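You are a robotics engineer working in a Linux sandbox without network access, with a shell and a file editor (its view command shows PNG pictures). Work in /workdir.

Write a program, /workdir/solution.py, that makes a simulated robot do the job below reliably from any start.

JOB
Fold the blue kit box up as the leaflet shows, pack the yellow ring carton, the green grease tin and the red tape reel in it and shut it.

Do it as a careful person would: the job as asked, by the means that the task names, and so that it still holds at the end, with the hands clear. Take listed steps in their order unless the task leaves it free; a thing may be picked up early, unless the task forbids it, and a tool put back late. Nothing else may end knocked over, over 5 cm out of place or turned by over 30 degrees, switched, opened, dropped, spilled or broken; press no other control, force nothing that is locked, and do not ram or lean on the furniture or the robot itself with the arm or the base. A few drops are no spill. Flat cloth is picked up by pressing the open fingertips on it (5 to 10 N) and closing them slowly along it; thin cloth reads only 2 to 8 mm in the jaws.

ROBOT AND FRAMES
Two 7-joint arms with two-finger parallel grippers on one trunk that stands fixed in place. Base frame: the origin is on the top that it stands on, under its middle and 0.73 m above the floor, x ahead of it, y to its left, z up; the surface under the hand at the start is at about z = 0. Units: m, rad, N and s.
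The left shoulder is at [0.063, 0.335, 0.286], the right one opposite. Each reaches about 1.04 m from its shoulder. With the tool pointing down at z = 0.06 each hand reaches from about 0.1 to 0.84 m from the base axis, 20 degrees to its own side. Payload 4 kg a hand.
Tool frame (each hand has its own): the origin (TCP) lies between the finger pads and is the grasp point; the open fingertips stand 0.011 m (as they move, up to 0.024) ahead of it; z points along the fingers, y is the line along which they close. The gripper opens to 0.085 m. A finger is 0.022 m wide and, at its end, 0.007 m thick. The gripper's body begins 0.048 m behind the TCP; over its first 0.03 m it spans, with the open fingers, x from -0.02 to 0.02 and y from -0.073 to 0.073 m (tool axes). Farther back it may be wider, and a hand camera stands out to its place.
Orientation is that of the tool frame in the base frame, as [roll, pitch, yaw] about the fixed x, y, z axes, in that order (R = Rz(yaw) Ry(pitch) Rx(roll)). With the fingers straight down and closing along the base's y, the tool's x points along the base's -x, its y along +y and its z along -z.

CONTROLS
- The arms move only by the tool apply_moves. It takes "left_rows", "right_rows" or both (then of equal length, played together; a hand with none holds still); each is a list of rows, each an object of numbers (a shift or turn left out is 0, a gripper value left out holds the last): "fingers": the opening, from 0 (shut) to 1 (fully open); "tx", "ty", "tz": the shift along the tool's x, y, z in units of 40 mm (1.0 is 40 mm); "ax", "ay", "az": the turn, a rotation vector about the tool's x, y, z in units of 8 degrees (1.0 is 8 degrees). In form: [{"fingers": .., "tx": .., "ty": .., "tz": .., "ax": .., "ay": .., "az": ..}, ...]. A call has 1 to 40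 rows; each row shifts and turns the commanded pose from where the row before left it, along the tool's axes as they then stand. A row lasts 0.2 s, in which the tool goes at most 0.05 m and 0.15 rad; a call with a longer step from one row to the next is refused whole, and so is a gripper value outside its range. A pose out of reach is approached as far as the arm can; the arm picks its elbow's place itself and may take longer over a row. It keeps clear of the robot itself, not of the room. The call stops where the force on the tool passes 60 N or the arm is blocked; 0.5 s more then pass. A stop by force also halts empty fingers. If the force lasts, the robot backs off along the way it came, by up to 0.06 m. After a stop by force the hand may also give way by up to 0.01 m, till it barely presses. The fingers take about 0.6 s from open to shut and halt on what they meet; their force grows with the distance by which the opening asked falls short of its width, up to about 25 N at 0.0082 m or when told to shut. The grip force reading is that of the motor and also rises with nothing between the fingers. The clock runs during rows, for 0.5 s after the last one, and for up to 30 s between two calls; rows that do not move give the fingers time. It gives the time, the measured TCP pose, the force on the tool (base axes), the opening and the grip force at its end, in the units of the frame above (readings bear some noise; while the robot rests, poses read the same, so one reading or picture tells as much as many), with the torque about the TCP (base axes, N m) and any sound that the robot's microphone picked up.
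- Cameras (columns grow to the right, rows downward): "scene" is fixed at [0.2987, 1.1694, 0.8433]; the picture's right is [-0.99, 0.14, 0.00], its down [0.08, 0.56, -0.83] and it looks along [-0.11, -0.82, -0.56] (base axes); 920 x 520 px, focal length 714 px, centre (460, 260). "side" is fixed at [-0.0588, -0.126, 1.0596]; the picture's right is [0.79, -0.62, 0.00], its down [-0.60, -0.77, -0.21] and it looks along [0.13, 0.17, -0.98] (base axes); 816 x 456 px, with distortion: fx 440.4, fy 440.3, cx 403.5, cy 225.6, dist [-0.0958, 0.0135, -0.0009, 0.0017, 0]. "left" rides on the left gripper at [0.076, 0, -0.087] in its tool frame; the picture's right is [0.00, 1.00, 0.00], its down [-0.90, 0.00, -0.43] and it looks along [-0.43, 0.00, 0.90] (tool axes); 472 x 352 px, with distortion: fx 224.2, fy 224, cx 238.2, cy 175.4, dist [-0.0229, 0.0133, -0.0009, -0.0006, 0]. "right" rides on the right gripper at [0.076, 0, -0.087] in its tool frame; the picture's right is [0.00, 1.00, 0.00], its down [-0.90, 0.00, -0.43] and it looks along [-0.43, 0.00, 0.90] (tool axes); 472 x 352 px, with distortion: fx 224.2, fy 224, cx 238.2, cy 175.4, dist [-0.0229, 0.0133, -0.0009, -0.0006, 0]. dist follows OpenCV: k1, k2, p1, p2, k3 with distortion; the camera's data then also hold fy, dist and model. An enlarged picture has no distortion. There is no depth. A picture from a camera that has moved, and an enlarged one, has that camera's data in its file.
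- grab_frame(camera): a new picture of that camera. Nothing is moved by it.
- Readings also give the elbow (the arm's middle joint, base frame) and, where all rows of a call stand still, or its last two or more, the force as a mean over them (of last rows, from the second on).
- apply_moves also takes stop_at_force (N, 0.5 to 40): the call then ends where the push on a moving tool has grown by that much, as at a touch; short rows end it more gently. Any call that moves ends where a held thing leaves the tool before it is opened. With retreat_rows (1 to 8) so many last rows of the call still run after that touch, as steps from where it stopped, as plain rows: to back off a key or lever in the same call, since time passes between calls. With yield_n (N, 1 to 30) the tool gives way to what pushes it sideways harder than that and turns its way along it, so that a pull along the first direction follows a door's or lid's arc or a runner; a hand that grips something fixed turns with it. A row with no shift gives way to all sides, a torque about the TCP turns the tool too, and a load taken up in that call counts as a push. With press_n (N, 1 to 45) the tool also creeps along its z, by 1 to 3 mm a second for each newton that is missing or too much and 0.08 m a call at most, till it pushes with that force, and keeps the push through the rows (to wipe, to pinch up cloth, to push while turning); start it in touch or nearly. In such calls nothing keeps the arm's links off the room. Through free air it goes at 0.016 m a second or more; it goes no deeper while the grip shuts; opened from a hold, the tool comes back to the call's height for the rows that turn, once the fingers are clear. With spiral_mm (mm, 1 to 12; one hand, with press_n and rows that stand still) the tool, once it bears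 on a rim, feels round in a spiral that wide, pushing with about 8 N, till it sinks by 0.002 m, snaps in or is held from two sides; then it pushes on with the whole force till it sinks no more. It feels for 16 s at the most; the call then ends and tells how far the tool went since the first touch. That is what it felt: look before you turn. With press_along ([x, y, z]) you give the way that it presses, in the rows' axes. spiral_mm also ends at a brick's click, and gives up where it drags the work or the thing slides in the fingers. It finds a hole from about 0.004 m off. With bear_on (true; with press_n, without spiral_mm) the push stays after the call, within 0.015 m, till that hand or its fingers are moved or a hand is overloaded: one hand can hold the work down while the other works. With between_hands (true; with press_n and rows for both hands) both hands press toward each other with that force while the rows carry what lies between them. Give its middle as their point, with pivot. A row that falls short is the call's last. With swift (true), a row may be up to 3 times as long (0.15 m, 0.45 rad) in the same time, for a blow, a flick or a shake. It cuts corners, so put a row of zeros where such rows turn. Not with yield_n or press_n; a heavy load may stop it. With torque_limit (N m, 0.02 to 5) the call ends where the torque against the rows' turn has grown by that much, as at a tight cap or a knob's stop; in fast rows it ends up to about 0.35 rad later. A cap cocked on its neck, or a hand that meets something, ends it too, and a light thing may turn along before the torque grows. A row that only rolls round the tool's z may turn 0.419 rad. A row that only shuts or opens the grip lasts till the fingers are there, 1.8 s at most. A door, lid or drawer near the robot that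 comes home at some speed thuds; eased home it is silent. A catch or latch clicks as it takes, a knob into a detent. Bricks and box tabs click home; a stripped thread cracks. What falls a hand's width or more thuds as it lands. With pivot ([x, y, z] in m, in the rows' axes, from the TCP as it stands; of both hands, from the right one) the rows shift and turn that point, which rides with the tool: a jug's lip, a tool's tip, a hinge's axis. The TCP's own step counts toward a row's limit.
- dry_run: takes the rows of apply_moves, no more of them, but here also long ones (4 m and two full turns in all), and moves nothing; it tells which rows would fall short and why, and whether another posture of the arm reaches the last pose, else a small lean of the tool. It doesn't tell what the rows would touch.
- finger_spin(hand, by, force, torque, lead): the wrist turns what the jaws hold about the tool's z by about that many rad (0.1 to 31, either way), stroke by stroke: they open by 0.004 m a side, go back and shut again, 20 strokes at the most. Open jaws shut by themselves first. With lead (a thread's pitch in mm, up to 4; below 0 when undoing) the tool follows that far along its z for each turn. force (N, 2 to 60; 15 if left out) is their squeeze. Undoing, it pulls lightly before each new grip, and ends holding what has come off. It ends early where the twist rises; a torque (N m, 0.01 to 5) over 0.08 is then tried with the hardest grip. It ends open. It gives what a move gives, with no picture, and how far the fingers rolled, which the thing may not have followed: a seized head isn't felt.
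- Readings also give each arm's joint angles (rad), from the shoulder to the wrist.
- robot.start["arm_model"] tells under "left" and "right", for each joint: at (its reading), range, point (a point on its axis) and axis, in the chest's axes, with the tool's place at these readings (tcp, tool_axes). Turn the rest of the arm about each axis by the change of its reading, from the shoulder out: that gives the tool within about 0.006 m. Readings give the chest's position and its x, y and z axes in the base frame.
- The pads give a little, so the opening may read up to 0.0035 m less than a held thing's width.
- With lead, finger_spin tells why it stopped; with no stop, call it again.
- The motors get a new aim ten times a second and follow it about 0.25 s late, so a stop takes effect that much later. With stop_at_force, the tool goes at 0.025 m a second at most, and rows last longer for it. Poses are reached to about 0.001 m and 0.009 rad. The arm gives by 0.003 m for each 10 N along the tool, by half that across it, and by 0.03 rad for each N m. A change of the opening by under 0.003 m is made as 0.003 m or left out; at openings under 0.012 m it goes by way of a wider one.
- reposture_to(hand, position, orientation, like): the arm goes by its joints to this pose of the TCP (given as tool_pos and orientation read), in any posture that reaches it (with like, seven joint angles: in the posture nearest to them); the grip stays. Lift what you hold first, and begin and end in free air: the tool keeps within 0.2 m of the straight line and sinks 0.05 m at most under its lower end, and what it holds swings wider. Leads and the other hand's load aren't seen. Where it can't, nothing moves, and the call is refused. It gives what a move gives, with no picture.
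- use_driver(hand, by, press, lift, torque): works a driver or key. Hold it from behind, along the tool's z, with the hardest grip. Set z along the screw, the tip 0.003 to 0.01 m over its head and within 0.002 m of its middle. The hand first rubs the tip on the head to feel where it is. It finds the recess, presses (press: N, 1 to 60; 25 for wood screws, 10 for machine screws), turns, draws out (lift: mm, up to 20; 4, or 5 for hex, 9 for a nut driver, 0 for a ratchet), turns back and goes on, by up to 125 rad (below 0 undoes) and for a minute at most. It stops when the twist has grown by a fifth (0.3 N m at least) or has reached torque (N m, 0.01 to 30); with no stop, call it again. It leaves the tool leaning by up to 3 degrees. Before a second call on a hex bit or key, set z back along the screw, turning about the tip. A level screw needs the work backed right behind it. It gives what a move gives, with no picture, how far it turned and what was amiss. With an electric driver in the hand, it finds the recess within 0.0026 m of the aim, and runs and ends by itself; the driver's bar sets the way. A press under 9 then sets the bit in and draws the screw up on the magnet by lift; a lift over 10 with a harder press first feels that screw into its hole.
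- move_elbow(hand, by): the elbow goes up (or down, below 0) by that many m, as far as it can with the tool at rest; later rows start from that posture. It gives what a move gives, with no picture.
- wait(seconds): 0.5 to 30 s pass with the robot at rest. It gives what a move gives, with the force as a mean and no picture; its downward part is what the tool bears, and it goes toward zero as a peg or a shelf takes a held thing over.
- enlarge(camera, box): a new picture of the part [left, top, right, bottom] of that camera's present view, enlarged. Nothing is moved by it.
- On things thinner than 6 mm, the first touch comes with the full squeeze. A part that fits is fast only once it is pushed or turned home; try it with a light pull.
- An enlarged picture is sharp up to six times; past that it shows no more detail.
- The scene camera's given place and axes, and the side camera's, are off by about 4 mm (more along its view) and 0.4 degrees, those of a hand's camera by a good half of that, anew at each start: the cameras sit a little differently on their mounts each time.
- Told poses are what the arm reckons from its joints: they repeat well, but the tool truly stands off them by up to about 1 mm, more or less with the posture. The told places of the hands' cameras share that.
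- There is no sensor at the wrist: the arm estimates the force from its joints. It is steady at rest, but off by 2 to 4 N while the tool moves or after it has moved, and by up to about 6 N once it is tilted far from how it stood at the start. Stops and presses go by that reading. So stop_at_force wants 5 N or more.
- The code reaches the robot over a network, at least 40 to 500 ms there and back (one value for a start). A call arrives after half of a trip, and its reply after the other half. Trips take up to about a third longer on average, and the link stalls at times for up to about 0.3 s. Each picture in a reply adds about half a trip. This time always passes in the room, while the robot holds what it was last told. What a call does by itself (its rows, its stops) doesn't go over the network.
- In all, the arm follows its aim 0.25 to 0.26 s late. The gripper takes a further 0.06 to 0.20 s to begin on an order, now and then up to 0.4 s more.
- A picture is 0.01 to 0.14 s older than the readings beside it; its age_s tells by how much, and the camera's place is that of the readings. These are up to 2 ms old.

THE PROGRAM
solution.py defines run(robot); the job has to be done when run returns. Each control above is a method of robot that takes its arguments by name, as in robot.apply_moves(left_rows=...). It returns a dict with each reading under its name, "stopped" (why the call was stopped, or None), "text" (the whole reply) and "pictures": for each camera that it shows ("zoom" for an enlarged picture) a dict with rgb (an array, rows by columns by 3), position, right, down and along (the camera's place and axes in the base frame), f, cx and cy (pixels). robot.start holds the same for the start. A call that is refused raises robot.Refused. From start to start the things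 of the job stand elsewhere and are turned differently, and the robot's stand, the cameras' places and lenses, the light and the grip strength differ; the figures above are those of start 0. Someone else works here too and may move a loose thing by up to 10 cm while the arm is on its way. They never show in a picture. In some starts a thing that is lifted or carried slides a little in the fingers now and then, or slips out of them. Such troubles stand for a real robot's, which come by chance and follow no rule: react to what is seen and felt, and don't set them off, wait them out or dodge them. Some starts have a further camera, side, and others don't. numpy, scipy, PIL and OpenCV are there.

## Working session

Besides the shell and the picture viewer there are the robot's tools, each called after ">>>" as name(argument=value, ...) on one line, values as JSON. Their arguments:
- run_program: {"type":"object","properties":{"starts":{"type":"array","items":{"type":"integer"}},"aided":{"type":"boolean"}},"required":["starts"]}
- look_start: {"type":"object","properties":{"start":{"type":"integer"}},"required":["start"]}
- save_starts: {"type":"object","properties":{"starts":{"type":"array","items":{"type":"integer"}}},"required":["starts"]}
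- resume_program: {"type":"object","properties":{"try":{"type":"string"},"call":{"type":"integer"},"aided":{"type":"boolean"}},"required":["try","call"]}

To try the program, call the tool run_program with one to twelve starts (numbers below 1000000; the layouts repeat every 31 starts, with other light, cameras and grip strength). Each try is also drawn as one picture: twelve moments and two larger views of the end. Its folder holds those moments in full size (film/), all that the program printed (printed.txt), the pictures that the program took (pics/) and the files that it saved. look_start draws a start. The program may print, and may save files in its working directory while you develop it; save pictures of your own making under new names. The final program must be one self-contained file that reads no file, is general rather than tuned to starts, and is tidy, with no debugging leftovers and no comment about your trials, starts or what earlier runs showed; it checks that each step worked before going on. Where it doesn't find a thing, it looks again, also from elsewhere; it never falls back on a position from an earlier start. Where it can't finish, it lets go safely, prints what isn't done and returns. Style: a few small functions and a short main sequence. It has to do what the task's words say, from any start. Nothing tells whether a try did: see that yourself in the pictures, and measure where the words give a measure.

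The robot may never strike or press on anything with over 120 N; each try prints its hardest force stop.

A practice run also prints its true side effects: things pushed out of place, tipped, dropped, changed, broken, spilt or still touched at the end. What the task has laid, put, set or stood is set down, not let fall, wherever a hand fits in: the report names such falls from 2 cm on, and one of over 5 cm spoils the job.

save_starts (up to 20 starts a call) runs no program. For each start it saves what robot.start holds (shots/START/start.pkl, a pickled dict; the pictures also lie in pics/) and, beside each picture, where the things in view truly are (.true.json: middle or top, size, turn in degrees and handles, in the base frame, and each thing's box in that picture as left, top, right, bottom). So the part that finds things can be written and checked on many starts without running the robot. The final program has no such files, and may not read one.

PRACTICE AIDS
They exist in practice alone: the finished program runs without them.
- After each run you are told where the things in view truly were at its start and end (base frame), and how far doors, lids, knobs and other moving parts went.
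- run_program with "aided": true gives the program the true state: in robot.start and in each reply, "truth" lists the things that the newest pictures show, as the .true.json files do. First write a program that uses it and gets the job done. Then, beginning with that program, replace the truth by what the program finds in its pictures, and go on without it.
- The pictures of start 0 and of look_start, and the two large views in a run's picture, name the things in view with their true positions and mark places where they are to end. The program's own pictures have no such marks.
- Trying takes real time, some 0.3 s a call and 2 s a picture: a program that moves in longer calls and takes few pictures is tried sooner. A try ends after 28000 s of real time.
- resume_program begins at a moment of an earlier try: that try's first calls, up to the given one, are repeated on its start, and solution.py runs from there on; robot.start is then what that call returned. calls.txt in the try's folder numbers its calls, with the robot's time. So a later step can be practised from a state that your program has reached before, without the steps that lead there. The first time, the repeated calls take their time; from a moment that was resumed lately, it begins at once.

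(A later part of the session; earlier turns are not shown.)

```bash
cd /workdir; cat src/c_motion.py
```

```text
# ---------------------------------------------------------------- moving the arms

FAST, ARM_STIFFNESS = 45, 2.6
Step = namedtuple("Step", "poses widths speed")


def blend(a, b, share):
    """The pose that lies this share of the way from a to b."""
    pose = shift(*(a[:3, 3] + share * (b[:3, 3] - a[:3, 3])))
    twist = Rotation.from_matrix(a[:3, :3].T @ b[:3, :3]).as_rotvec()
    pose[:3, :3] = a[:3, :3] @ Rotation.from_rotvec(share * twist).as_matrix()
    return pose


def apart(a, b):
    """Distance and angle between two poses."""
    return length(a[:3, 3] - b[:3, 3]), np.degrees(Rotation.from_matrix(a[:3, :3].T @ b[:3, :3]).magnitude())


class Arms:
    """The robot's two arms, with the poses and openings that they were last told."""

    def __init__(self, robot):
        self.robot, self.readings, self.clicks = robot, robot.start, 0
        self.pose = {side: self.measured(side) for side in HANDS}
        self.width = {side: min(self.opening(side), OPEN) for side in HANDS}

    def reading(self, side, name):
        return np.array(self.readings[f"{HANDS[side]}_{name}"])

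    def opening(self, side):
        return 1000 * float(self.reading(side, "opening"))

    def measured(self, side):
        pose = shift(*1000 * self.reading(side, "tool_pos"))
        pose[:3, :3] = Rotation.from_euler("xyz", self.reading(side, "orientation")).as_matrix()
        return pose

    def balls(self, side):
        tool = self.measured(side)[None]
        middles, radii = arm_balls(tool, self.opening(side), side, joints(tool, side))
        return middles[0], radii

    def rows_for(self, steps):
        """The steps cut up into rows short enough for their speed."""
        rows, poses, widths = [], self.pose, self.width
        for step in steps:
            ahead, wider = {**poses, **step.poses}, {**widths, **step.widths}
            spans = np.array([apart(poses[side], ahead[side]) for side in HANDS]) / (step.speed, 8)
            count = max(1, int(np.ceil(spans.max() - 1e-6)))
            rows += [Step({side: blend(poses[side], ahead[side], share) for side in HANDS},
                          {side: widths[side] + share * (wider[side] - widths[side]) for side in HANDS},
                          step.speed) for share in np.arange(1, count + 1) / count]
            poses, widths = ahead, wider
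        return rows

    def order(self, row, side):
        move = inverse(self.pose[side]) @ row.poses[side]
        twist = np.degrees(Rotation.from_matrix(move[:3, :3]).as_rotvec())
        order = dict(zip(("tx", "ty", "tz", "ax", "ay", "az"), np.r_[move[:3, 3] / 40, twist / 8].tolist()))
        order["fingers"] = float(np.clip(row.widths[side] / OPEN, 0, 1))
        self.pose[side], self.width[side] = row.poses[side], row.widths[side]
        return order

    def play(self, steps, carrying=False):
        """Go through the steps. Card that leaves the fingers counts only while carrying."""
        self.pose, self.width = dict(self.pose), dict(self.width)
        rows = self.rows_for(steps)
        while rows:
            orders = {name + "_rows": [self.order(row, side) for row in rows[:40]]
                      for side, name in HANDS.items()}
            self.readings = self.robot.apply_moves(**orders)
            self.clicks += "".join(re.findall(r"heard: .*", self.readings["text"])).count("click")
            stopped = self.readings["stopped"]
            if not stopped:
                rows = rows[40:]
                continue
            self.pose = {side: self.measured(side) for side in HANDS}
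            row = re.search(r"row (\d+)", stopped)
            if carrying or "left the tool" not in stopped:
                self.width = {side: self.opening(side) if self.width[side] > 12 else self.width[side]
                              for side in HANDS}
                raise Trouble(stopped)
            rows = self.rows_for(rows[int(row.group(1)) if row else 40:])

    def raise_elbow(self, side, pose):
        """Take up this pose, close to the present one, with the elbow straight up."""
        azimuth, stoop, bend, twist, nod, roll = np.radians(joints(pose, side)).tolist()
        try:
            self.readings = self.robot.reposture_to(
                hand=HANDS[side], position=(pose[:3, 3] / 1000).tolist(),
                orientation=Rotation.from_matrix(pose[:3, :3]).as_euler("xyz").tolist(),
                like=[-side * azimuth, stoop, 0.0, bend, side * twist, nod, side * roll])
            self.pose[side] = pose
        except self.robot.Refused:
            self.readings = self.robot.move_elbow(hand=HANDS[side], by=0.2)

    def settle(self):
        """In free air: make up for rows that fell short and for an elbow that has wandered."""
        for side in HANDS:
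            goal = self.pose[side]
            distance, angle = apart(goal, self.measured(side))
            if distance > 4 or angle > 2:
                self.readings = self.robot.wait(seconds=0.5)
                self.pose[side] = self.measured(side)
                self.play([Step({side: goal}, {}, FAST)])
            if length(1000 * self.reading(side, "elbow") - elbow_place(joints(goal, side), side)) > 55:
                self.raise_elbow(side, goal)

    def get_ready(self):
        self.play([Step({side: shift(z=max(0, 320 - pose[2, 3])) @ pose
                         for side, pose in self.pose.items()}, {}, FAST)])
        for side in HANDS:
            angles = joints(self.pose[side], side)
            angles[5] = np.clip(side * np.degrees(self.reading(side, "joint angles")[6]), -130, 130)
            self.raise_elbow(side, tool_pose(angles, side))


# ---------------------------------------------------------------- what the robot knows

class World:
    """The arms, the room, the box (x, y, yaw and hinge angles) and the items, as last seen."""

    def __init__(self, robot):
        self.robot, self.arms = robot, Arms(robot)
        self.mounts = {camera: shift() for camera in robot.start["pictures"]}
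        self.fixed_cameras = [camera for camera in self.mounts if camera not in HANDS.values()]
        self.box = np.r_[250.0, 0, 0, np.zeros(len(HINGES))]
        self.items, self.packed = {}, []
        self.room = self.worker = self.held = None

    @property
    def frame(self):
        return place(*self.box[:3])

    @property
    def angles(self):
        return dict(zip(HINGES, self.box[3:]))

    def expect(self, angles, frame=None):
        spot = self.box[:3] if frame is None else spot_of(frame)
        self.box = np.r_[spot, list({**self.angles, **angles}.values())]

    def put(self, name, pose):
        self.items[name] = spot_of(inverse(self.frame) @ pose if name in self.packed else pose)

    def item_pose(self, name):
        """An item's pose in the room. Packed items are kept in the box's frame."""
        pose = place(*self.items[name][:3])
        return self.frame @ shift(z=CARD) @ pose if name in self.packed else pose

    def picture(self, camera, reply=None):
        reply = reply or self.robot.grab_frame(camera=camera)
        balls = tuple(map(np.concatenate, zip(*map(self.arms.balls, HANDS))))
        return Picture(camera, reply["pictures"][camera], self.mounts[camera], balls)

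    def pictures(self, cameras=HANDS.values()):
        return [self.picture(camera) for camera in cameras]


# ---------------------------------------------------------------- planning

WORKER, HELPER = 1, -1
HOVER, COMFORT, FREE_WAY = 75, 15, None
Leg = namedtuple("Leg", "role blocks poses width speed")
Job = namedtuple("Job", "name ranges legs taste held", defaults=[None])
Job.__doc__ = """Work for one or both hands, with the ranges of what is free to choose about it.

legs(p) lists the moves in the box's frame, each with the blocks that it has to clear, and
between them the checks to make. taste(p) is the cost of straying from the easiest way, and
held names an item that is moved."""


def room_slack(world, tool, side, angles, balls):
    """What the joints, the room and the table top leave to spare."""
    middles, radii = balls
    return [joint_slack(tool, side, angles), (world.room.gap(middles) - radii).min(-1) - 10,
            (middles[..., FINGER_BALLS:, 2] - radii[FINGER_BALLS:]).min(-1) - 10]


def tracks(legs):
    """For each role its poses, openings and blocks, and which of them holds at each moment."""
    legs = [leg for leg in legs if isinstance(leg, Leg)]
    roles = np.concatenate([[leg.role] * leg.poses.shape[1] for leg in legs])
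    count = max(len(leg.poses) for leg in legs)
    result = {}
    for role in sorted(set(roles), reverse=True):
        own = [leg for leg in legs if leg.role == role]
        result[role] = SimpleNamespace(
            poses=np.concatenate([np.broadcast_to(leg.poses, (count, *leg.poses.shape[1:])) for leg in own], 1),
            widths=np.concatenate([np.broadcast_to(leg.width, leg.poses.shape[1]) for leg in own]),
            blocks=[leg.blocks for leg in own for _ in range(leg.poses.shape[1])],
            at=np.maximum(np.cumsum(roles == role) - 1, 0))
    return result


def key_moments(legs, count=9):
    """A few moments that lie far apart and so stand for the whole job."""
    ends = np.hstack([apply(track.poses[0, track.at], np.array([(0, 0, 20), (0, 0, -200)])).reshape(-1, 6)
                      for track in tracks(legs).values()])
    moments = [0]
    for _ in range(count - 1):
        moments.append(length(ends[:, None] - ends[moments]).min(1).argmax())
    return sorted(set(moments))


def job_slack(world, job, p, moments=slice(None)):
    """What each candidate leaves to spare: in general, round each loose item, and its way there."""
    slack, way, balls = [], 0, []
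    loose = {name: 999 for name in world.items if name not in world.packed and name != job.held}
    for role, track in tracks(job.legs(p)).items():
        side = p.side * role
        own, back = np.unique(track.at[moments], return_inverse=True)
        tool = p.frame @ track.poses[:, own]
        angles = joints(tool, side)
        middles, radii = arm_balls(tool, track.widths[own], side, angles)
        hand = middles[..., :HAND_BALLS, :], radii[:HAND_BALLS]
        in_box = apply(inverse(p.frame), hand[0])
        slack += [spare.min(-1) for spare in room_slack(world, tool, side, angles, (middles, radii))]
        slack += [200 - np.ptp(angles[..., 5], axis=-1),
                  2 * np.min([gap_to_blocks(in_box[:, i], hand[1], track.blocks[k])
                              for i, k in enumerate(own)], 0) - 2]
        for name in loose:
            gap = gap_to_blocks(*hand, [item_block(name, world.item_pose(name))]).min(-1)
            loose[name] = np.minimum(loose[name], gap - 6)
        now = np.where(side > 0, *(joints(world.arms.pose[s], s) for s in HANDS))
        way = way + abs(angles[:, 0] - now).max(-1)
        balls.append((middles[:, back], radii))
    if len(balls) == 2:
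        slack.append(gap_between(*balls).min(-1) - 4)
    return slack, loose, way


def box_way(world, p, shares):
    """Frames of the box on its way from where it is to the place in p."""
    x, y, yaw = world.box[:3]
    bow = 4 * shares * (1 - shares)
    return place(x + shares * p.dx + bow * p.bow_x, y + shares * p.dy + bow * p.bow_y, yaw + shares * p.dyaw)


def way_slack(world, p):
    """What the box leaves to spare on its way: in general, and round each loose item."""
    outline = box_points(world.angles, 60)
    points = apply(box_way(world, p, np.linspace(0, 1, 7)), outline)
    slack = []
    for gap in (world.room.floor_gap(points).min(-1) - 5,
                world.room.gap(points[..., outline[:, 2] > 8, :]).min(-1, initial=99) - 10):
        slack += [gap[:, -1], (gap - np.minimum(gap[:, :1] - 20, 0)).min(-1) + 5]
    loose = {}
    for name in set(world.items) - set(world.packed):
        gap = gap_to_blocks(points * (1, 1, 0), 0, [item_block(name, world.item_pose(name))]) - 20
        loose[name] = (gap[:, 1:] - np.minimum(gap[:, :1], 0)).min(-1) + 3
    return slack, loose


def judge(world, job, p, moments=slice(None)):
    """Cost and least slack of each candidate, and the slack round each loose item."""
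    moving = hasattr(p, "dx")
    p.frame = box_way(world, p, 1.0) if moving else world.frame[None, None]
    slack, loose, way = job_slack(world, job, p, moments)
    cost = np.ravel(job.taste(p)) + 0.012 * way
    if moving:
        more, swept = way_slack(world, p)
        slack += more
        loose = {name: np.minimum(gap, loose.get(name, 999)) for name, gap in swept.items()}
        cost = cost + np.ravel(0.01 * np.hypot(p.dx, p.dy) + 0.03 * abs(p.dyaw)
                               + 0.03 * np.hypot(p.bow_x, p.bow_y))
    slack = np.array(slack)
    cost = cost + (4 * np.maximum(-slack, 0) + 0.3 * np.maximum(COMFORT - slack, 0)).sum(0)
    for gap in loose.values():
        cost = cost + 20 * (gap < 0) + 0.3 * np.clip(10 - gap, 0, 60)
    return cost, slack.min(0), loose


def plan(world, job, moving=False, effort=1):
    """The best way to do a job, where the box is or at a better place; None if there is none."""
    ranges = {"side": [LEFT, RIGHT], **job.ranges}
    if moving:
        ranges.update(dx=(-300, 300), dy=(-350, 350), dyaw=(-70, 70), bow_x=(-80, 80), bow_y=(-80, 80))
    typical = one(SimpleNamespace(**{name: max(values) for name, values in ranges.items()}))
    typical.frame = world.frame
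    moments = key_moments(job.legs(typical))
    best, cost = search(lambda p: judge(world, job, p, moments)[0], ranges,
                        islands=16 * effort, rounds=18 + 6 * effort)
    choice = one(best)
    _, slack, loose = judge(world, job, choice)
    choice.cost, choice.slack = cost, slack[0]
    choice.in_the_way = [name for name, gap in loose.items() if gap < 0]
    return choice if choice.slack > -2 else None


def route(world, goals, widths):
    """Steps that take the hands to their goals clear of everything; None if none are found."""
    arms = world.arms
    ends = {side: (joints(arms.pose[side], side), joints(goals.get(side, arms.pose[side]), side))
            for side in HANDS}
    blocks = [Block(block.into @ inverse(world.frame), *block[1:]) for block in standing(world.angles)]
    blocks += [item_block(name, world.item_pose(name)) for name in world.items if name != world.held]
    blocks.append(Block(shift(), np.array([2000, 2000, CARD]), 0))
    reach = {"pace": (-1, 1), **{f"{name} {bow} {joint}": (-size, size) for name in HANDS.values()
                                 for bow in (1, 2) for joint, size in enumerate((50, 40, 40, 30, 40, 60))}}

    def way(p, side, shares):
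        start, end = ends[side]
        bows = [np.stack([getattr(p, f"{HANDS[side]} {bow} {j}") for j in range(6)], -1) for bow in (1, 2)]
        s, paced = shares[:, None], (shares + side * p.pace * shares * (1 - shares))[..., None]
        return start + paced * (end - start) + 6.75 * s * (1 - s) * ((1 - s) * bows[0] + s * bows[1])

    def shortfall(p, shares):
        slack, balls = [], []
        for side in HANDS:
            angles = way(p, side, shares)
            tool = tool_pose(angles, side)
            balls.append(arm_balls(tool, max(arms.width[side], widths.get(side, 0)), side, angles))
            load = 22 * (bool(world.held) and side == world.worker) * (np.arange(HAND_BALLS) < 4)
            slack += room_slack(world, tool, side, angles, balls[-1])
            slack[-3] = slack[-3] + 20
            slack.append(gap_to_blocks(balls[-1][0][..., :HAND_BALLS, :], balls[-1][1][:HAND_BALLS] + load, blocks))
        slack = np.array(slack + [gap_between(*balls)])
        wanted = np.minimum(slack[..., :1] + 100 * shares, slack[..., -1:] + 100 * (1 - shares))
        least = np.minimum(np.minimum(slack[..., :1], slack[..., -1:]) - 3, 8)
        return np.maximum(np.minimum(wanted, 22) - slack, 0).max(-1).sum(0), (least - slack).max((0, 2))

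    def cost(p):
        uneasy, short = shortfall(p, np.linspace(0, 1, 17))
        return uneasy + 5 * np.maximum(short, 0) + 0.03 * sum(abs(v[:, 0]) for v in vars(p).values())

    straight = dict.fromkeys(reach, 0.0)
    choice = one(SimpleNamespace(**straight))
    for effort in (4, 8, 16, None):
        if cost(choice)[0] < 3 or effort != 4 and shortfall(choice, np.linspace(0, 1, 60))[1][0] <= 1:
            break
        if not effort:
            return None
        choice = one(search(cost, reach, effort, rounds=14 + effort, size=32, guess=straight)[0])
    fine = np.linspace(0, 1, 121)
    poses = {side: tool_pose(way(choice, side, fine)[0], side) for side in HANDS}
    rows = np.cumsum([0] + [1e-6 + max(np.max(np.divide(apart(*poses[side][i:i + 2]), (FAST - 4, 7.2)))
                                       for side in HANDS) for i in range(len(fine) - 1)])
    shares = np.interp(np.linspace(0, rows[-1], int(rows[-1]) + 2)[1:], rows, fine)
    poses = {side: tool_pose(way(choice, side, shares)[0], side) for side in HANDS}
    return [Step({side: poses[side][i] for side in HANDS}, widths, FAST) for i in range(len(shares))]


def travel(world, goals, widths):
    """Go to the goals, if need be by way of places where the hands are high and well apart."""
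    goals = {**world.arms.pose, **goals}
    for _ in range(4):
        steps = route(world, goals, widths)
        if steps:
            world.arms.play(steps, carrying=bool(world.held))
            return world.arms.settle()
        job = view_job(world, lambda tools: sum(0.1 * tool[:, 2, 3] + 0.05 * np.minimum(side * tool[:, 1, 3], 330)
                                                + 20 * -tool[:, 2, 2] for side, tool in tools.items()))
        choice = plan(world, job)
        steps = choice and route(world, starts(world, job, choice)[0], {})
        world.arms.play(steps or [], carrying=bool(world.held))
    raise Trouble("no free way for the arms")


def free_hand(p, role):
    """A hand anywhere above the table, by the values of FREE_HAND."""
    x, y, z, yaw, lean, sway = (getattr(p, f"{name}{role}") for name in FREE_HAND)
    return inverse(p.frame) @ shift(x, y, z) @ turn(Z, yaw) @ aim(0, lean, sway)


FREE_HAND = {"x": (-100, 750), "y": (-750, 750), "z": (90, 380), "yaw": (-200, 200),
             "lean": (-45, 30), "sway": (-25, 25)}


def free_ranges(*roles):
    return {f"{name}{role}": span for role in roles for name, span in FREE_HAND.items()}


def in_view(tool, points, reach):
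    """How well, from 0 to 1, the hand's camera sees each point above its fingers."""
    x, y, z = np.moveaxis(apply(inverse(tool @ HAND_CAMERA), points), -1, 0)
    outside = np.max([abs(x) - 0.9 * z, y - 0.2 * z, -y - 0.68 * z, length(np.stack([x, y, z], -1)) - reach], 0)
    return 1 / (1 + np.maximum(outside, 0) / 40)


def view_job(world, worth):
    """Both hands go where their cameras see most; worth rates their poses in the room."""
    blocks = [Block(into, half + 25, 0) for into, half, _ in standing(world.angles)]
    return Job("look round", {"side": [LEFT], **free_ranges(WORKER, HELPER)},
               lambda p: [Leg(role, blocks, free_hand(p, role), OPEN, FAST) for role in (WORKER, HELPER)],
               lambda p: -worth({role: (p.frame @ free_hand(p, role))[:, 0] for role in (LEFT, RIGHT)}))


def starts(world, job, choice):
    """The poses and openings with which the hands begin a job."""
    hands = {int(choice.side[0, 0]) * role: track for role, track in tracks(job.legs(choice)).items()}
    return ({side: world.frame @ track.poses[0, 0] for side, track in hands.items()},
            {side: track.widths[0] for side, track in hands.items()})


def look_from(world, worth):
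    job = view_job(world, worth)
    choice = plan(world, job)
    if choice:
        travel(world, *starts(world, job, choice))
    return world.pictures()


def survey(world):
    """Map the table, find the blank and the items, and learn how the hand cameras really sit."""
    seen = [world.picture(camera, world.robot.start) for camera in world.mounts]
    world.box = rough_place(seen, world.box, 550, 200)
    world.arms.get_ready()
    cells = grid((-250, -850), (800, 850), 45).reshape(-1, 3)
    cells = cells[length(cells - world.frame[:3, 3]) < 600]
    yaws = {side: [] for side in HANDS}
    for round_ in range(4):
        for name in ITEMS:
            for sighting in sightings(seen, name)[:1]:
                world.items[name] = sighting[:3]
        world.room = Room(seen, world.frame, world.items.values())
        if round_ == 3:
            break
        outline = apply(world.frame, box_points(world.angles, 90))
        cells = cells[(world.room.floor_gap(cells) < 0) & world.room.on_table(cells)]

        def worth(tools):
            value = 0.5 * np.max([in_view(tool, cells, 750) for tool in tools.values()], 0).sum(-1)
            for side, tool in tools.items():
                turned = [cos(bearing(tool[:, 0, 0], tool[:, 1, 0]) - yaw) for yaw in yaws[side]]
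                value += 40 * in_view(tool, outline, 450 - 40 * round_).mean(-1) - 12 * sum(turned)
            return value + 0.1 * np.minimum(tools[LEFT][:, 1, 3] - tools[RIGHT][:, 1, 3], 300)

        seen += look_from(world, worth) + world.pictures(world.fixed_cameras if round_ != 1 else [])
        for side, tool in world.arms.pose.items():
            yaws[side].append(bearing(tool[0, 0], tool[1, 0]))
            cells = cells[in_view(tool, cells, 750) < 1]
        world.box = rough_place(seen[-4:], world.box, 130, 30)
    close = [picture for picture in seen if picture.camera in HANDS.values()]
    doubt = np.r_[20, 20, 5, np.full(len(HINGES), 0.01)]
    world.box, mounts = fit_borders(close, world.box, doubt, list(HANDS.values()))
    world.mounts.update(mounts)
```

```bash
cd /workdir; cat src/d_jobs.py
```

```text
# ---------------------------------------------------------------- folding

OUTER, INNER = 1, -1
SIDES = ["left side", "right side"]
EARS = [name for name in HINGES if name.endswith("ear")]
WINGS = [name for name in HINGES if name.endswith("wing")]
ROLLED = ["front wall", "wall top", "inner wall"]
LID_LENGTH, WALL_LENGTH = 153.1, 39


def carried_by(names):
    """These panels and all that hang on them."""
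    children = [name for name in HINGES if PANELS[name].parent in names]
    return [*names, *carried_by(children)] if children else list(names)


def swept(world, *states):
    """Blocks for the box as it is, and as it will be with its hinges in each of these states."""
    blocks = standing(world.angles)
    for state in states:
        blocks += standing({**world.angles, **state}, set(PANELS) - set(carried_by(state)))
    return blocks


def pointing(p, name):
    """A hand's direction by its yaw, its lean toward its camera and its sway across that."""
    return turn(Z, getattr(p, name + "_yaw")) @ aim(0, getattr(p, name + "_lean"), getattr(p, name + "_sway"))


def pointing_ranges(name, lean, sway):
    return {name + "_yaw": (-200, 200), name + "_lean": (-lean, lean), name + "_sway": (-sway, sway)}


def shut_fingers(x, y, z, direction):
    """The pose with the shut fingertips over x and y, and their lowest corner at z."""
    rise = PAD_HALF_WIDTH * abs(direction[..., 2, 0]) + PAD_THICKNESS * abs(direction[..., 2, 1])
    return shift(x, y, z + rise) @ direction @ shift(z=-tip(0))


def stroke(p, hinge, blocks, speed, points, width, tilt, pad=OUTER):
    """The worker straddles a hinge, and the end of one pad's face follows (outward, up) points."""
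    x, z, width, tilt = np.broadcast_arrays(*np.transpose(points), width, tilt)
    poses = (place(*hinge) @ shift(x, p.along, z + PAD_HALF_WIDTH * abs(sin(p.roll)))
             @ aim(90 * p.camera, tilt, p.roll) @ shift(0, -pad * p.camera * width / 2, -tip(width)))
    return Leg(WORKER, blocks, poses, width, speed)


def stroke_ranges(along, roll):
    return {"camera": [-1, 1], "along": (-along, along), "roll": (-roll, roll)}


def in_line(p, hinge):
    """The cost of pushing out of line with the hand that holds, and of a rolled hand."""
    offset = (p.hold_y - hinge[1]) * cos(hinge[2]) - (p.hold_x - hinge[0]) * sin(hinge[2]) - p.along
    return (offset / 22) ** 2 + (p.roll / 9) ** 2 + (p.along / 40) ** 2


def held_down(name, spot, force, blocks, ranges, work, taste, outcome):
    """A job for the worker, during which the helper presses the card down within spot."""
    def legs(p):
        def helper(z, speed):
            return Leg(HELPER, blocks, shut_fingers(p.hold_x, p.hold_y, z, pointing(p, "hold")), 0, speed)

        hover, *rest = work(p)
        return [helper(HOVER, FAST), hover, partial(still_there, frame=p.frame), helper(14, FAST),
                helper(CARD - force / ARM_STIFFNESS, 5), *rest, helper(10, 8), helper(HOVER, FAST),
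                partial(observe, expected=outcome)]

    return Job(name, {"hold_x": spot[0], "hold_y": spot[1], **pointing_ranges("hold", 30, 18), **ranges},
               legs, lambda p: taste(p) + (p.hold_lean / 25) ** 2 + (p.hold_sway / 11) ** 2)


def flap_job(world, name, failures):
    """Fold a side, a wing or the lid's flap. Card springs back, so it is bent well over."""
    hinge, angle = PANELS[name].hinge, world.angles[name]
    size, along, spot = ((39, 45, ((-45, 45), (-65, 65))) if name in SIDES else
                         (30.5, 25, ((-40, 40), (150, 255))) if name in WINGS else
                         (30.4, 35, ((-55, 55), (165, 245))))
    eared = any(world.angles[ear] > 30 for ear in carried_by([name])[1:])
    top = 93 if name == "lid flap" else 99 if eared else 170
    squeeze = (17 if name in SIDES else 14) + 2 * min(failures, 2)
    blocks = standing(world.angles, but=carried_by([name]))

    def work(p):
        go = partial(stroke, p, hinge, blocks, width=45, tilt=5)
        if angle < 15:
            a = np.arange(5, 46, 5)
            legs = [go(FAST, [(size + 8, HOVER)]), go(FAST, [(size + 8, 12)]),
                    go(5, [(size + 8, 2), (size + 8, -1.5), (size - squeeze, -1.5)]),
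                    go(6, np.c_[size * cos(a) - squeeze * (1 - a / 190), 0.85 * size * sin(a) - 1]),
                    go(12, [(size + 6, 20), (size + 6, 0)])]
            a = np.arange(15, 91, 15)
        else:
            a = np.linspace(np.clip(angle - 25, 15, 60), 90, 6)
            x, z = size * cos(a[0]) + 9, max(0, size * sin(a[0]) - 9)
            legs = [go(FAST, [(x, HOVER)]), go(25, [(x, z + 10)]), go(8, [(x, z)])]
        legs.append(go(8, np.c_[size * cos(a) - np.interp(a, (45, 90), (8, 2)), np.maximum(size * sin(a) - 10, 0)]))
        a, radius = np.linspace(90, top, 2 + (top - 90) // 10), size - 9
        arc = np.c_[radius * cos(a) - 2 * sin(a), 1.5 + radius * sin(a) + 2 * cos(a)]
        widths = np.interp(a, (97, 132), (45, 22))
        return legs + [go(6, arc[1:], width=widths[1:]),
                       go(15, [*arc[-2::-2], (14, radius), (14, 45)], width=widths[-1]),
                       go(FAST, [(14, HOVER)], width=widths[-1])]

    return held_down(f"fold the {name}", spot, 39 if angle < 15 else 25,
                     swept(world, {name: 90}, {name: (90 + top) / 2}, {name: top}),
                     stroke_ranges(along, 18), work, partial(in_line, hinge=hinge),
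                     {name: 51 if name == "lid flap" else 88})


def ear_job(world, name):
    """Shut fingers sweep an ear round into the box, then set its side upright again."""
    side = PANELS[name].parent
    sx, sy = np.sign(PANELS[name].hinge[:2])
    blocks = standing(world.angles, but=[name, side])

    def work(p):
        direction = pointing(p, "push")

        def against(speed, x, y, z, nx, ny, gap):
            """The fingers stand this gap off upright card that faces (nx, ny) at x and y."""
            across = [direction[..., 0, i] * nx + direction[..., 1, i] * ny for i in (X, Y, Z)]
            reach = (CARD / 2 + gap + PAD_HALF_WIDTH * abs(across[X]) + 10 * abs(across[Y])
                     + np.maximum(across[Z], 0) * np.maximum(WALL_LENGTH - z, 0))
            poses = shift(x + reach * nx, y + reach * ny, z) @ direction @ shift(z=-tip(0))
            return Leg(WORKER, blocks, poses, 0, speed)

        def ear(speed, a, z=10, gap=0):
            a = np.array(a)
            return against(speed, sx * (82 - 34 * sin(a)), sy * (78.3 + 34 * cos(a)), np.array(z),
                           sx * cos(a), sy * sin(a), gap)

        def wall(speed, z, gap):
            return against(speed, sx * 81.5, sy * 50, np.array(z), sx, 0, np.array(gap))

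        return [ear(FAST, -45, HOVER, 14), ear(FAST, -45, gap=14), ear(12, range(-45, 91, 15)),
                ear(12, np.linspace(100, 168, 7)), ear(15, 168, (10, 45, 58), 12),
                wall(FAST, (58, 28), 18), wall(8, 28, (-4.5, -4.5)), wall(15, 28, 14), wall(FAST, HOVER, 14)]

    def taste(p):
        return (p.push_lean / 10) ** 2 + (p.push_sway / 8) ** 2 + (np.hypot(p.hold_x, p.hold_y) / 60) ** 2

    return held_down(f"fold the {name}", ((-55, 55), (-75, 75)), 24, swept(world, {name: 90}, {name: 140}),
                     pointing_ranges("push", 20, 15), work, taste, {name: 86, side: 88})


def front_job(world):
    """Raise the front wall, roll it over the ears and pinch it until its tabs click home."""
    hinge = PANELS["front wall"].hinge
    blocks = standing(world.angles, but=ROLLED + EARS)

    def work(p):
        go = partial(stroke, p, hinge, blocks, width=60, tilt=4)
        a = np.arange(5, 41, 5)
        legs = [go(FAST, [(90, HOVER)]), go(FAST, [(90, 12)]), go(5, [(90, 2), (90, -1.5), (72, -1.5)]),
                go(6, np.c_[29 + 43 * cos(a) - np.minimum(a / 15, 1), 38 * sin(a) - 1]),
                go(12, [(90, 25), (90, 0)]),
                go(8, [(79, 0), (76.5, 10), (70.5, 22), (62, 34), (52.5, 44), (42, 53)]),
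                go(8, [(25, 63), (7, 68), (-10, 67), (-25, 63)], width=(60, 50, 40, 30)),
                go(8, [(-30, 58), (-32, 50), (-33, 40)], width=30),
                go(6, [(-33, 40)], width=(22, 14, 6, 0, 0)),
                go(6, [(-30, 46)], width=(0, 8, 16, 24, 32, 42, 42), tilt=-6, pad=INNER)]
        legs += [go(4, [(x, z)], width=width, tilt=tilt, pad=INNER) for x, z, width, tilt in (
            (-30, 44, 42, 8), (-30, 39, 40, 8), (-30, 36, 34, 8), (-29, 29, 31, 4), (-25, 24, 26, 2),
            (-27, 15, 28, 0), (-26, 8, 27, 0), (-20, 9, 21, 0), (-15, 10, 16, 0))]
        legs += [go(4, [(-8, 10)] * 2, width=9, tilt=tilt, pad=INNER)._replace(width=0)
                 for tilt in (0, 8, -8, 4, -8, 4, -8, 0)]
        return legs + [go(6, [(-15, 15)] * 2, width=22, tilt=0, pad=INNER),
                       go(30, [(-15, HOVER + 15)], width=22, tilt=0, pad=INNER)]

    return held_down("fold the front wall", ((-55, 55), (-10, 70)), 39, standing(world.angles),
                     stroke_ranges(10, 15), work, partial(in_line, hinge=hinge), dict.fromkeys(ROLLED, 90))


def lift_job(world):
    """Swing the lid up by its flap, so that it stays off the table for a finger to get behind it."""
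    hinge = PANELS["back wall"].hinge
    blocks = standing(world.angles, but=carried_by(["back wall"]))

    def work(p):
        def swing(speed, a, tilt, width, out=0, back=0):
            a, radius = np.array(a), LID_LENGTH + WALL_LENGTH
            poses = (place(*hinge) @ shift(radius * cos(a) + out, p.along, CARD / 2 + radius * sin(a))
                     @ aim(90 * p.camera, -np.array(tilt), p.roll) @ shift(z=-32 - np.array(back)))
            return Leg(WORKER, blocks, poses, width, speed)

        up = np.arange(5, 86, 5)
        return [swing(FAST, 0, 0, 50, 10, HOVER - 10), swing(FAST, 0, 0, 50, 10, 20), swing(8, 0, 0, 50, 10),
                swing(8, [0] * 4, 0, np.array([35, 20, 3, 0]), np.array([7, 4, 0, 0])), swing(8, 0, 0, 0),
                swing(25, up, up / 4, 0), swing(35, (75, 60, 45, 30), 21, 0), swing(8, (30, 30), 21, 50),
                swing(FAST, 30, 21, 50, back=60)]

    return held_down("raise the lid", ((-50, 50), (-50, 30)), 22,
                     swept(world, {"back wall": 45}, {"back wall": 85, "lid flap": 30}),
                     stroke_ranges(35, 15), work, lambda p: 0.3 * in_line(p, hinge) + (p.roll / 10) ** 2,
                     {"back wall": 30, "lid": 0})


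def close_job(world):
    """The worker tips the lid over from behind; the helper steadies the box and tucks the flap in."""
    hinge = PANELS["back wall"].hinge
    wall, lid = world.angles["back wall"], world.angles["lid"]
    now, tipped = standing(world.angles), standing({**world.angles, "back wall": 90, "lid": 50})

    def way(angle):
        return np.stack([cos(angle), sin(angle)], -1)

    def legs(p):
        def edge(role, speed, points, lean, blocks=()):
            """The shut fingertips' edge that faces the lid follows (backward, up) points."""
            along, roll, flip = (getattr(p, f"{name}{role}") for name in ("along", "roll", "flip"))
            x, z = np.transpose(points)
            poses = (place(*hinge) @ shift(x, along, z) @ aim(90 - 90 * role, role * np.array(lean), roll)
                     @ shift(PAD_HALF_WIDTH) @ turn(Z, flip) @ shift(z=-tip(0)))
            return Leg(role, blocks, poses, 0, speed)

        def behind_lid(walls, lids, lean=25, gap=0):
            slope = np.add(walls, lids)
            corner = (0, CARD / 2) + WALL_LENGTH * way(walls) + 154.5 * way(slope) + CARD / 2 * way(slope - 90)
            return corner - 20 * way(np.maximum(slope, 90 - lean)) + gap * way(-lean)

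        def on_flap(slopes, bends, radius=17, gap=0):
            ahead = 180 - np.array(slopes) + bends
            return ((0, 40.3) + LID_LENGTH * way(180 - np.array(slopes)) + radius * way(ahead)
                    + (CARD / 2 + gap) * way(ahead - 90))

        def on_front(depth):
            return (-157.4, 45.4) + depth * way(-65)

        push, steady = partial(edge, WORKER), partial(edge, HELPER)
        start, walls = behind_lid(wall, lid, gap=35), np.linspace(wall, 90, 13)
        bent = max(lid, 10)
        lids = np.interp(np.arange(13), (0, 5), (lid, bent))
        return [steady(FAST, [on_front(-50)], 25, now), push(FAST, [start + (0, 70)], 25, now),
                partial(still_there, frame=p.frame),
                steady(FAST, [on_front(-8)], 25), steady(4, [on_front(5)], 25),
                push(FAST, [start], 25), push(8, [behind_lid(wall, lid, gap=-2)], 25),
                push(20, behind_lid(walls[:6], lids[:6], gap=-2), 25),
                push(20, behind_lid(walls[6:], lids[6:]), 25),
                push(20, behind_lid(90, np.linspace(bent, 50, 9)), 25),
                steady(5, [on_front(-5)], 25), steady(FAST, [on_front(-35) - (30, 0)], 25, tipped),
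                push(15, behind_lid(90, np.array([53, 56, 59, 62]), 28), 28),
                steady(FAST, [on_flap(28, 51, 60) + (0, 40), on_flap(28, 51, gap=15)], 28),
                steady(6, on_flap((28, 25, 22), 52), 28),
                push(FAST, [behind_lid(90, 62, 28) + 30 * way(62), (15, 100), (15, 20)], (28, 15, 15)),
                push(6, [(2, 20)], 15),
                steady(5, on_flap((19, 16, 16, 16, 16, 16, 16), (53, 56, 66, 76, 86, 96, 106)), (24, 20, *[18] * 5)),
                steady(5, on_flap((12, 8), (102, 98)), (16, 15)),
                steady(5, [on_flap(8, 98) + (-15, 5)], 15),
                steady(FAST, [on_flap(8, 98) + (-15, 35), (-116, 87)], (15, 10)),
                steady(6, [(-116, 43)], 10), steady(6, [(-116, 62)], 10),
                push(FAST, [(20, 20), (30, 110)], 15), steady(FAST, [(-140, 130)], 10),
                partial(observe, expected={"back wall": 90, "lid": 89, "lid flap": 90})]

    def taste(p):
        return sum((getattr(p, f"along{role}") / 20) ** 2 + (getattr(p, f"roll{role}") / 9) ** 2
                   for role in (WORKER, HELPER))

    return Job("shut the lid", {f"{name}{role}": span for role in (WORKER, HELPER) for name, span in (
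        ("along", (-35, 35)), ("roll", (-20, 20)), ("flip", [0, 180]))}, legs, taste)


# ---------------------------------------------------------------- moving the box and the items

SLOTS = {"ring carton": (0, 39), "grease tin": (-32, -22), "tape reel": (32, -22)}


def watching(p, points):
    """The cost of an idle helper that does not have these points of the box's frame in view."""
    return 4 * (1 - in_view(free_hand(p, HELPER)[:, 0], points, 420).mean(-1, keepdims=True))


def carry_job(world, target):
    """Pinch a raised side and slide the box along the way to the target, as far as the arm goes."""
    raised = [np.sign(PANELS[name].hinge[0]) for name in SIDES if 70 < world.angles[name] < 105]
    frames = inverse(world.frame) @ box_way(world, target, np.linspace(0, 1, 4))[0]
    blocks = standing(world.angles)
    passing = [Block(into @ inverse(frame), half + 20, 0) for into, half, _ in blocks for frame in frames]

    def legs(p):
        slope = np.where(p.wall < 0, *(world.angles[name] for name in SIDES))
        grip = (place(81.5 * p.wall, 0, 90 - 90 * p.wall) @ shift(15 * cos(slope), p.along, 16)
                @ aim(90 * p.camera, 90 - slope, p.roll) @ shift(z=-tip(0)))
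        way = inverse(p.frame) @ box_way(world, target, p.share * np.linspace(0, 1, 13))
        above = shift(z=16 - HOVER)
        return [Leg(HELPER, passing, free_hand(p, HELPER), OPEN, FAST), Leg(WORKER, blocks, grip @ above, 30, FAST),
                partial(still_there, frame=p.frame), Leg(WORKER, (), grip, 30, 25),
                Leg(WORKER, (), grip.repeat(3, 1), 0, 25), Leg(WORKER, (), way[:, 1:] @ grip, 0, 20),
                Leg(WORKER, (), (way[:, -1:] @ grip).repeat(2, 1), 26, 25),
                Leg(WORKER, (), way[:, -1:] @ grip @ above, 26, FAST),
                partial(observe, moved_to=(p.frame @ way)[0, -1])]

    def taste(p):
        arrival = (inverse(p.frame) @ box_way(world, target, p.share))[:, 0]
        return (25 * (1 - p.share) + (p.roll / 10) ** 2 + (p.along / 35) ** 2
                + watching(p, apply(arrival, box_points(world.angles, 200)[::6])))

    return Job("move the box", {"wall": raised, "share": (0.25, 1), **stroke_ranges(45, 20),
                                **free_ranges(HELPER)}, legs, taste)


def item_job(world, name, title, ranges, goal, taste, packing):
    """Pick an item up and set it down at goal(p), a pose in the box's frame."""
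    item = ITEMS[name]
    blocks = standing(world.angles) + [item_block(other, inverse(world.frame) @ world.item_pose(other))
                                       for other in world.packed]
    distant = [Block(into, half + 20, rounding) for into, half, rounding in blocks]
    wide, firm, loose = min(item.width + 30, OPEN), item.width - 7, item.width + 7

    def legs(p):
        grip = (shift(z=4 + PAD_HALF_WIDTH * abs(sin(p.lean))) @ turn(Z, p.grip_yaw) @ aim(0, p.lean)
                @ shift(z=-tip(item.width)))
        source, target = inverse(p.frame) @ world.item_pose(name), goal(p)

        def at(pose, heights, width, speed):
            return Leg(WORKER, blocks, pose @ shift(z=np.array(heights)) @ grip, width, speed)

        return [Leg(HELPER, distant, free_hand(p, HELPER), OPEN, FAST), at(source, HOVER, wide, FAST),
                partial(item_still_there, name=name), at(source, 22, wide, FAST), at(source, 0, wide, 10),
                at(source, (0, 0, 0), firm, 10), partial(take_hold, name=name),
                at(source, (10, HOVER), firm, 25), at(target, HOVER, firm, FREE_WAY),
                partial(still_there, frame=p.frame), at(target, 12, firm, 20), at(target, -0.5, firm, 4),
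                partial(put_down, name=name, pose=target[0, 0], packing=packing),
                at(target, (-0.5, -0.5), loose, 4), at(target, (20, HOVER), loose, 20),
                partial(item_in_place, name=name)]

    turning = (-200, 200) if item.round else [0, 180]
    return Job(title, {"grip_yaw": turning, "put_yaw": turning, "lean": (-35, 35), **ranges, **free_ranges(HELPER)},
               legs, lambda p: taste(p) + (p.lean / 15) ** 2 + watching(p, lifted(INSIDE, CARD)), name)


def pack_job(world, name):
    others = [item_block(other, place(*world.items[other][:3])) for other in world.packed]
    slot = np.array(SLOTS[name])

    def goal(p):
        return shift(z=CARD) @ place(p.x, p.y, p.put_yaw)

    def taste(p):
        rim = apply(goal(p), item_rim(name))
        spare = np.minimum(np.minimum(rim[..., :2] - INSIDE[0], INSIDE[1] - rim[..., :2]).min((-1, -2)),
                           gap_to_blocks(rim, 0, others) - 6)
        return 3 * np.maximum(-spare, 0) + (np.hypot(p.x - slot[0], p.y - slot[1]) / 5) ** 2 / (1 + 9 * len(others))

    return item_job(world, name, f"pack the {name}", {"x": (-45, 45), "y": (-40, 45)}, goal, taste, True)


def aside_job(world, name, frames):
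    """Put an item down on bare table, well away from the box at each of these frames."""
    outline = apply(frames, box_points(world.angles, 60)).reshape(-1, 3)[:, :2]
    others = np.array([world.item_pose(other)[:2, 3] for other in world.items if other != name])

    def taste(p):
        spot = np.c_[p.x, p.y]
        near_box, near_item = (length(spot[:, None] - points).min(1) for points in (outline, others))
        spare = np.min([world.room.floor_gap(lifted(spot, 0)) - 50, world.room.gap(lifted(spot, 60)) - 60,
                        near_box - 70, near_item - 90], 0)
        return (2 * np.maximum(-spare, 0) + 0.1 * np.maximum(130 - near_box, 0)
                + 0.01 * length(spot - frames[-1, :2, 3]))[:, None]

    return item_job(world, name, f"set the {name} aside", {"x": (-100, 750), "y": (-750, 750)},
                    lambda p: inverse(p.frame) @ place(p.x, p.y, p.put_yaw), taste, False)
```

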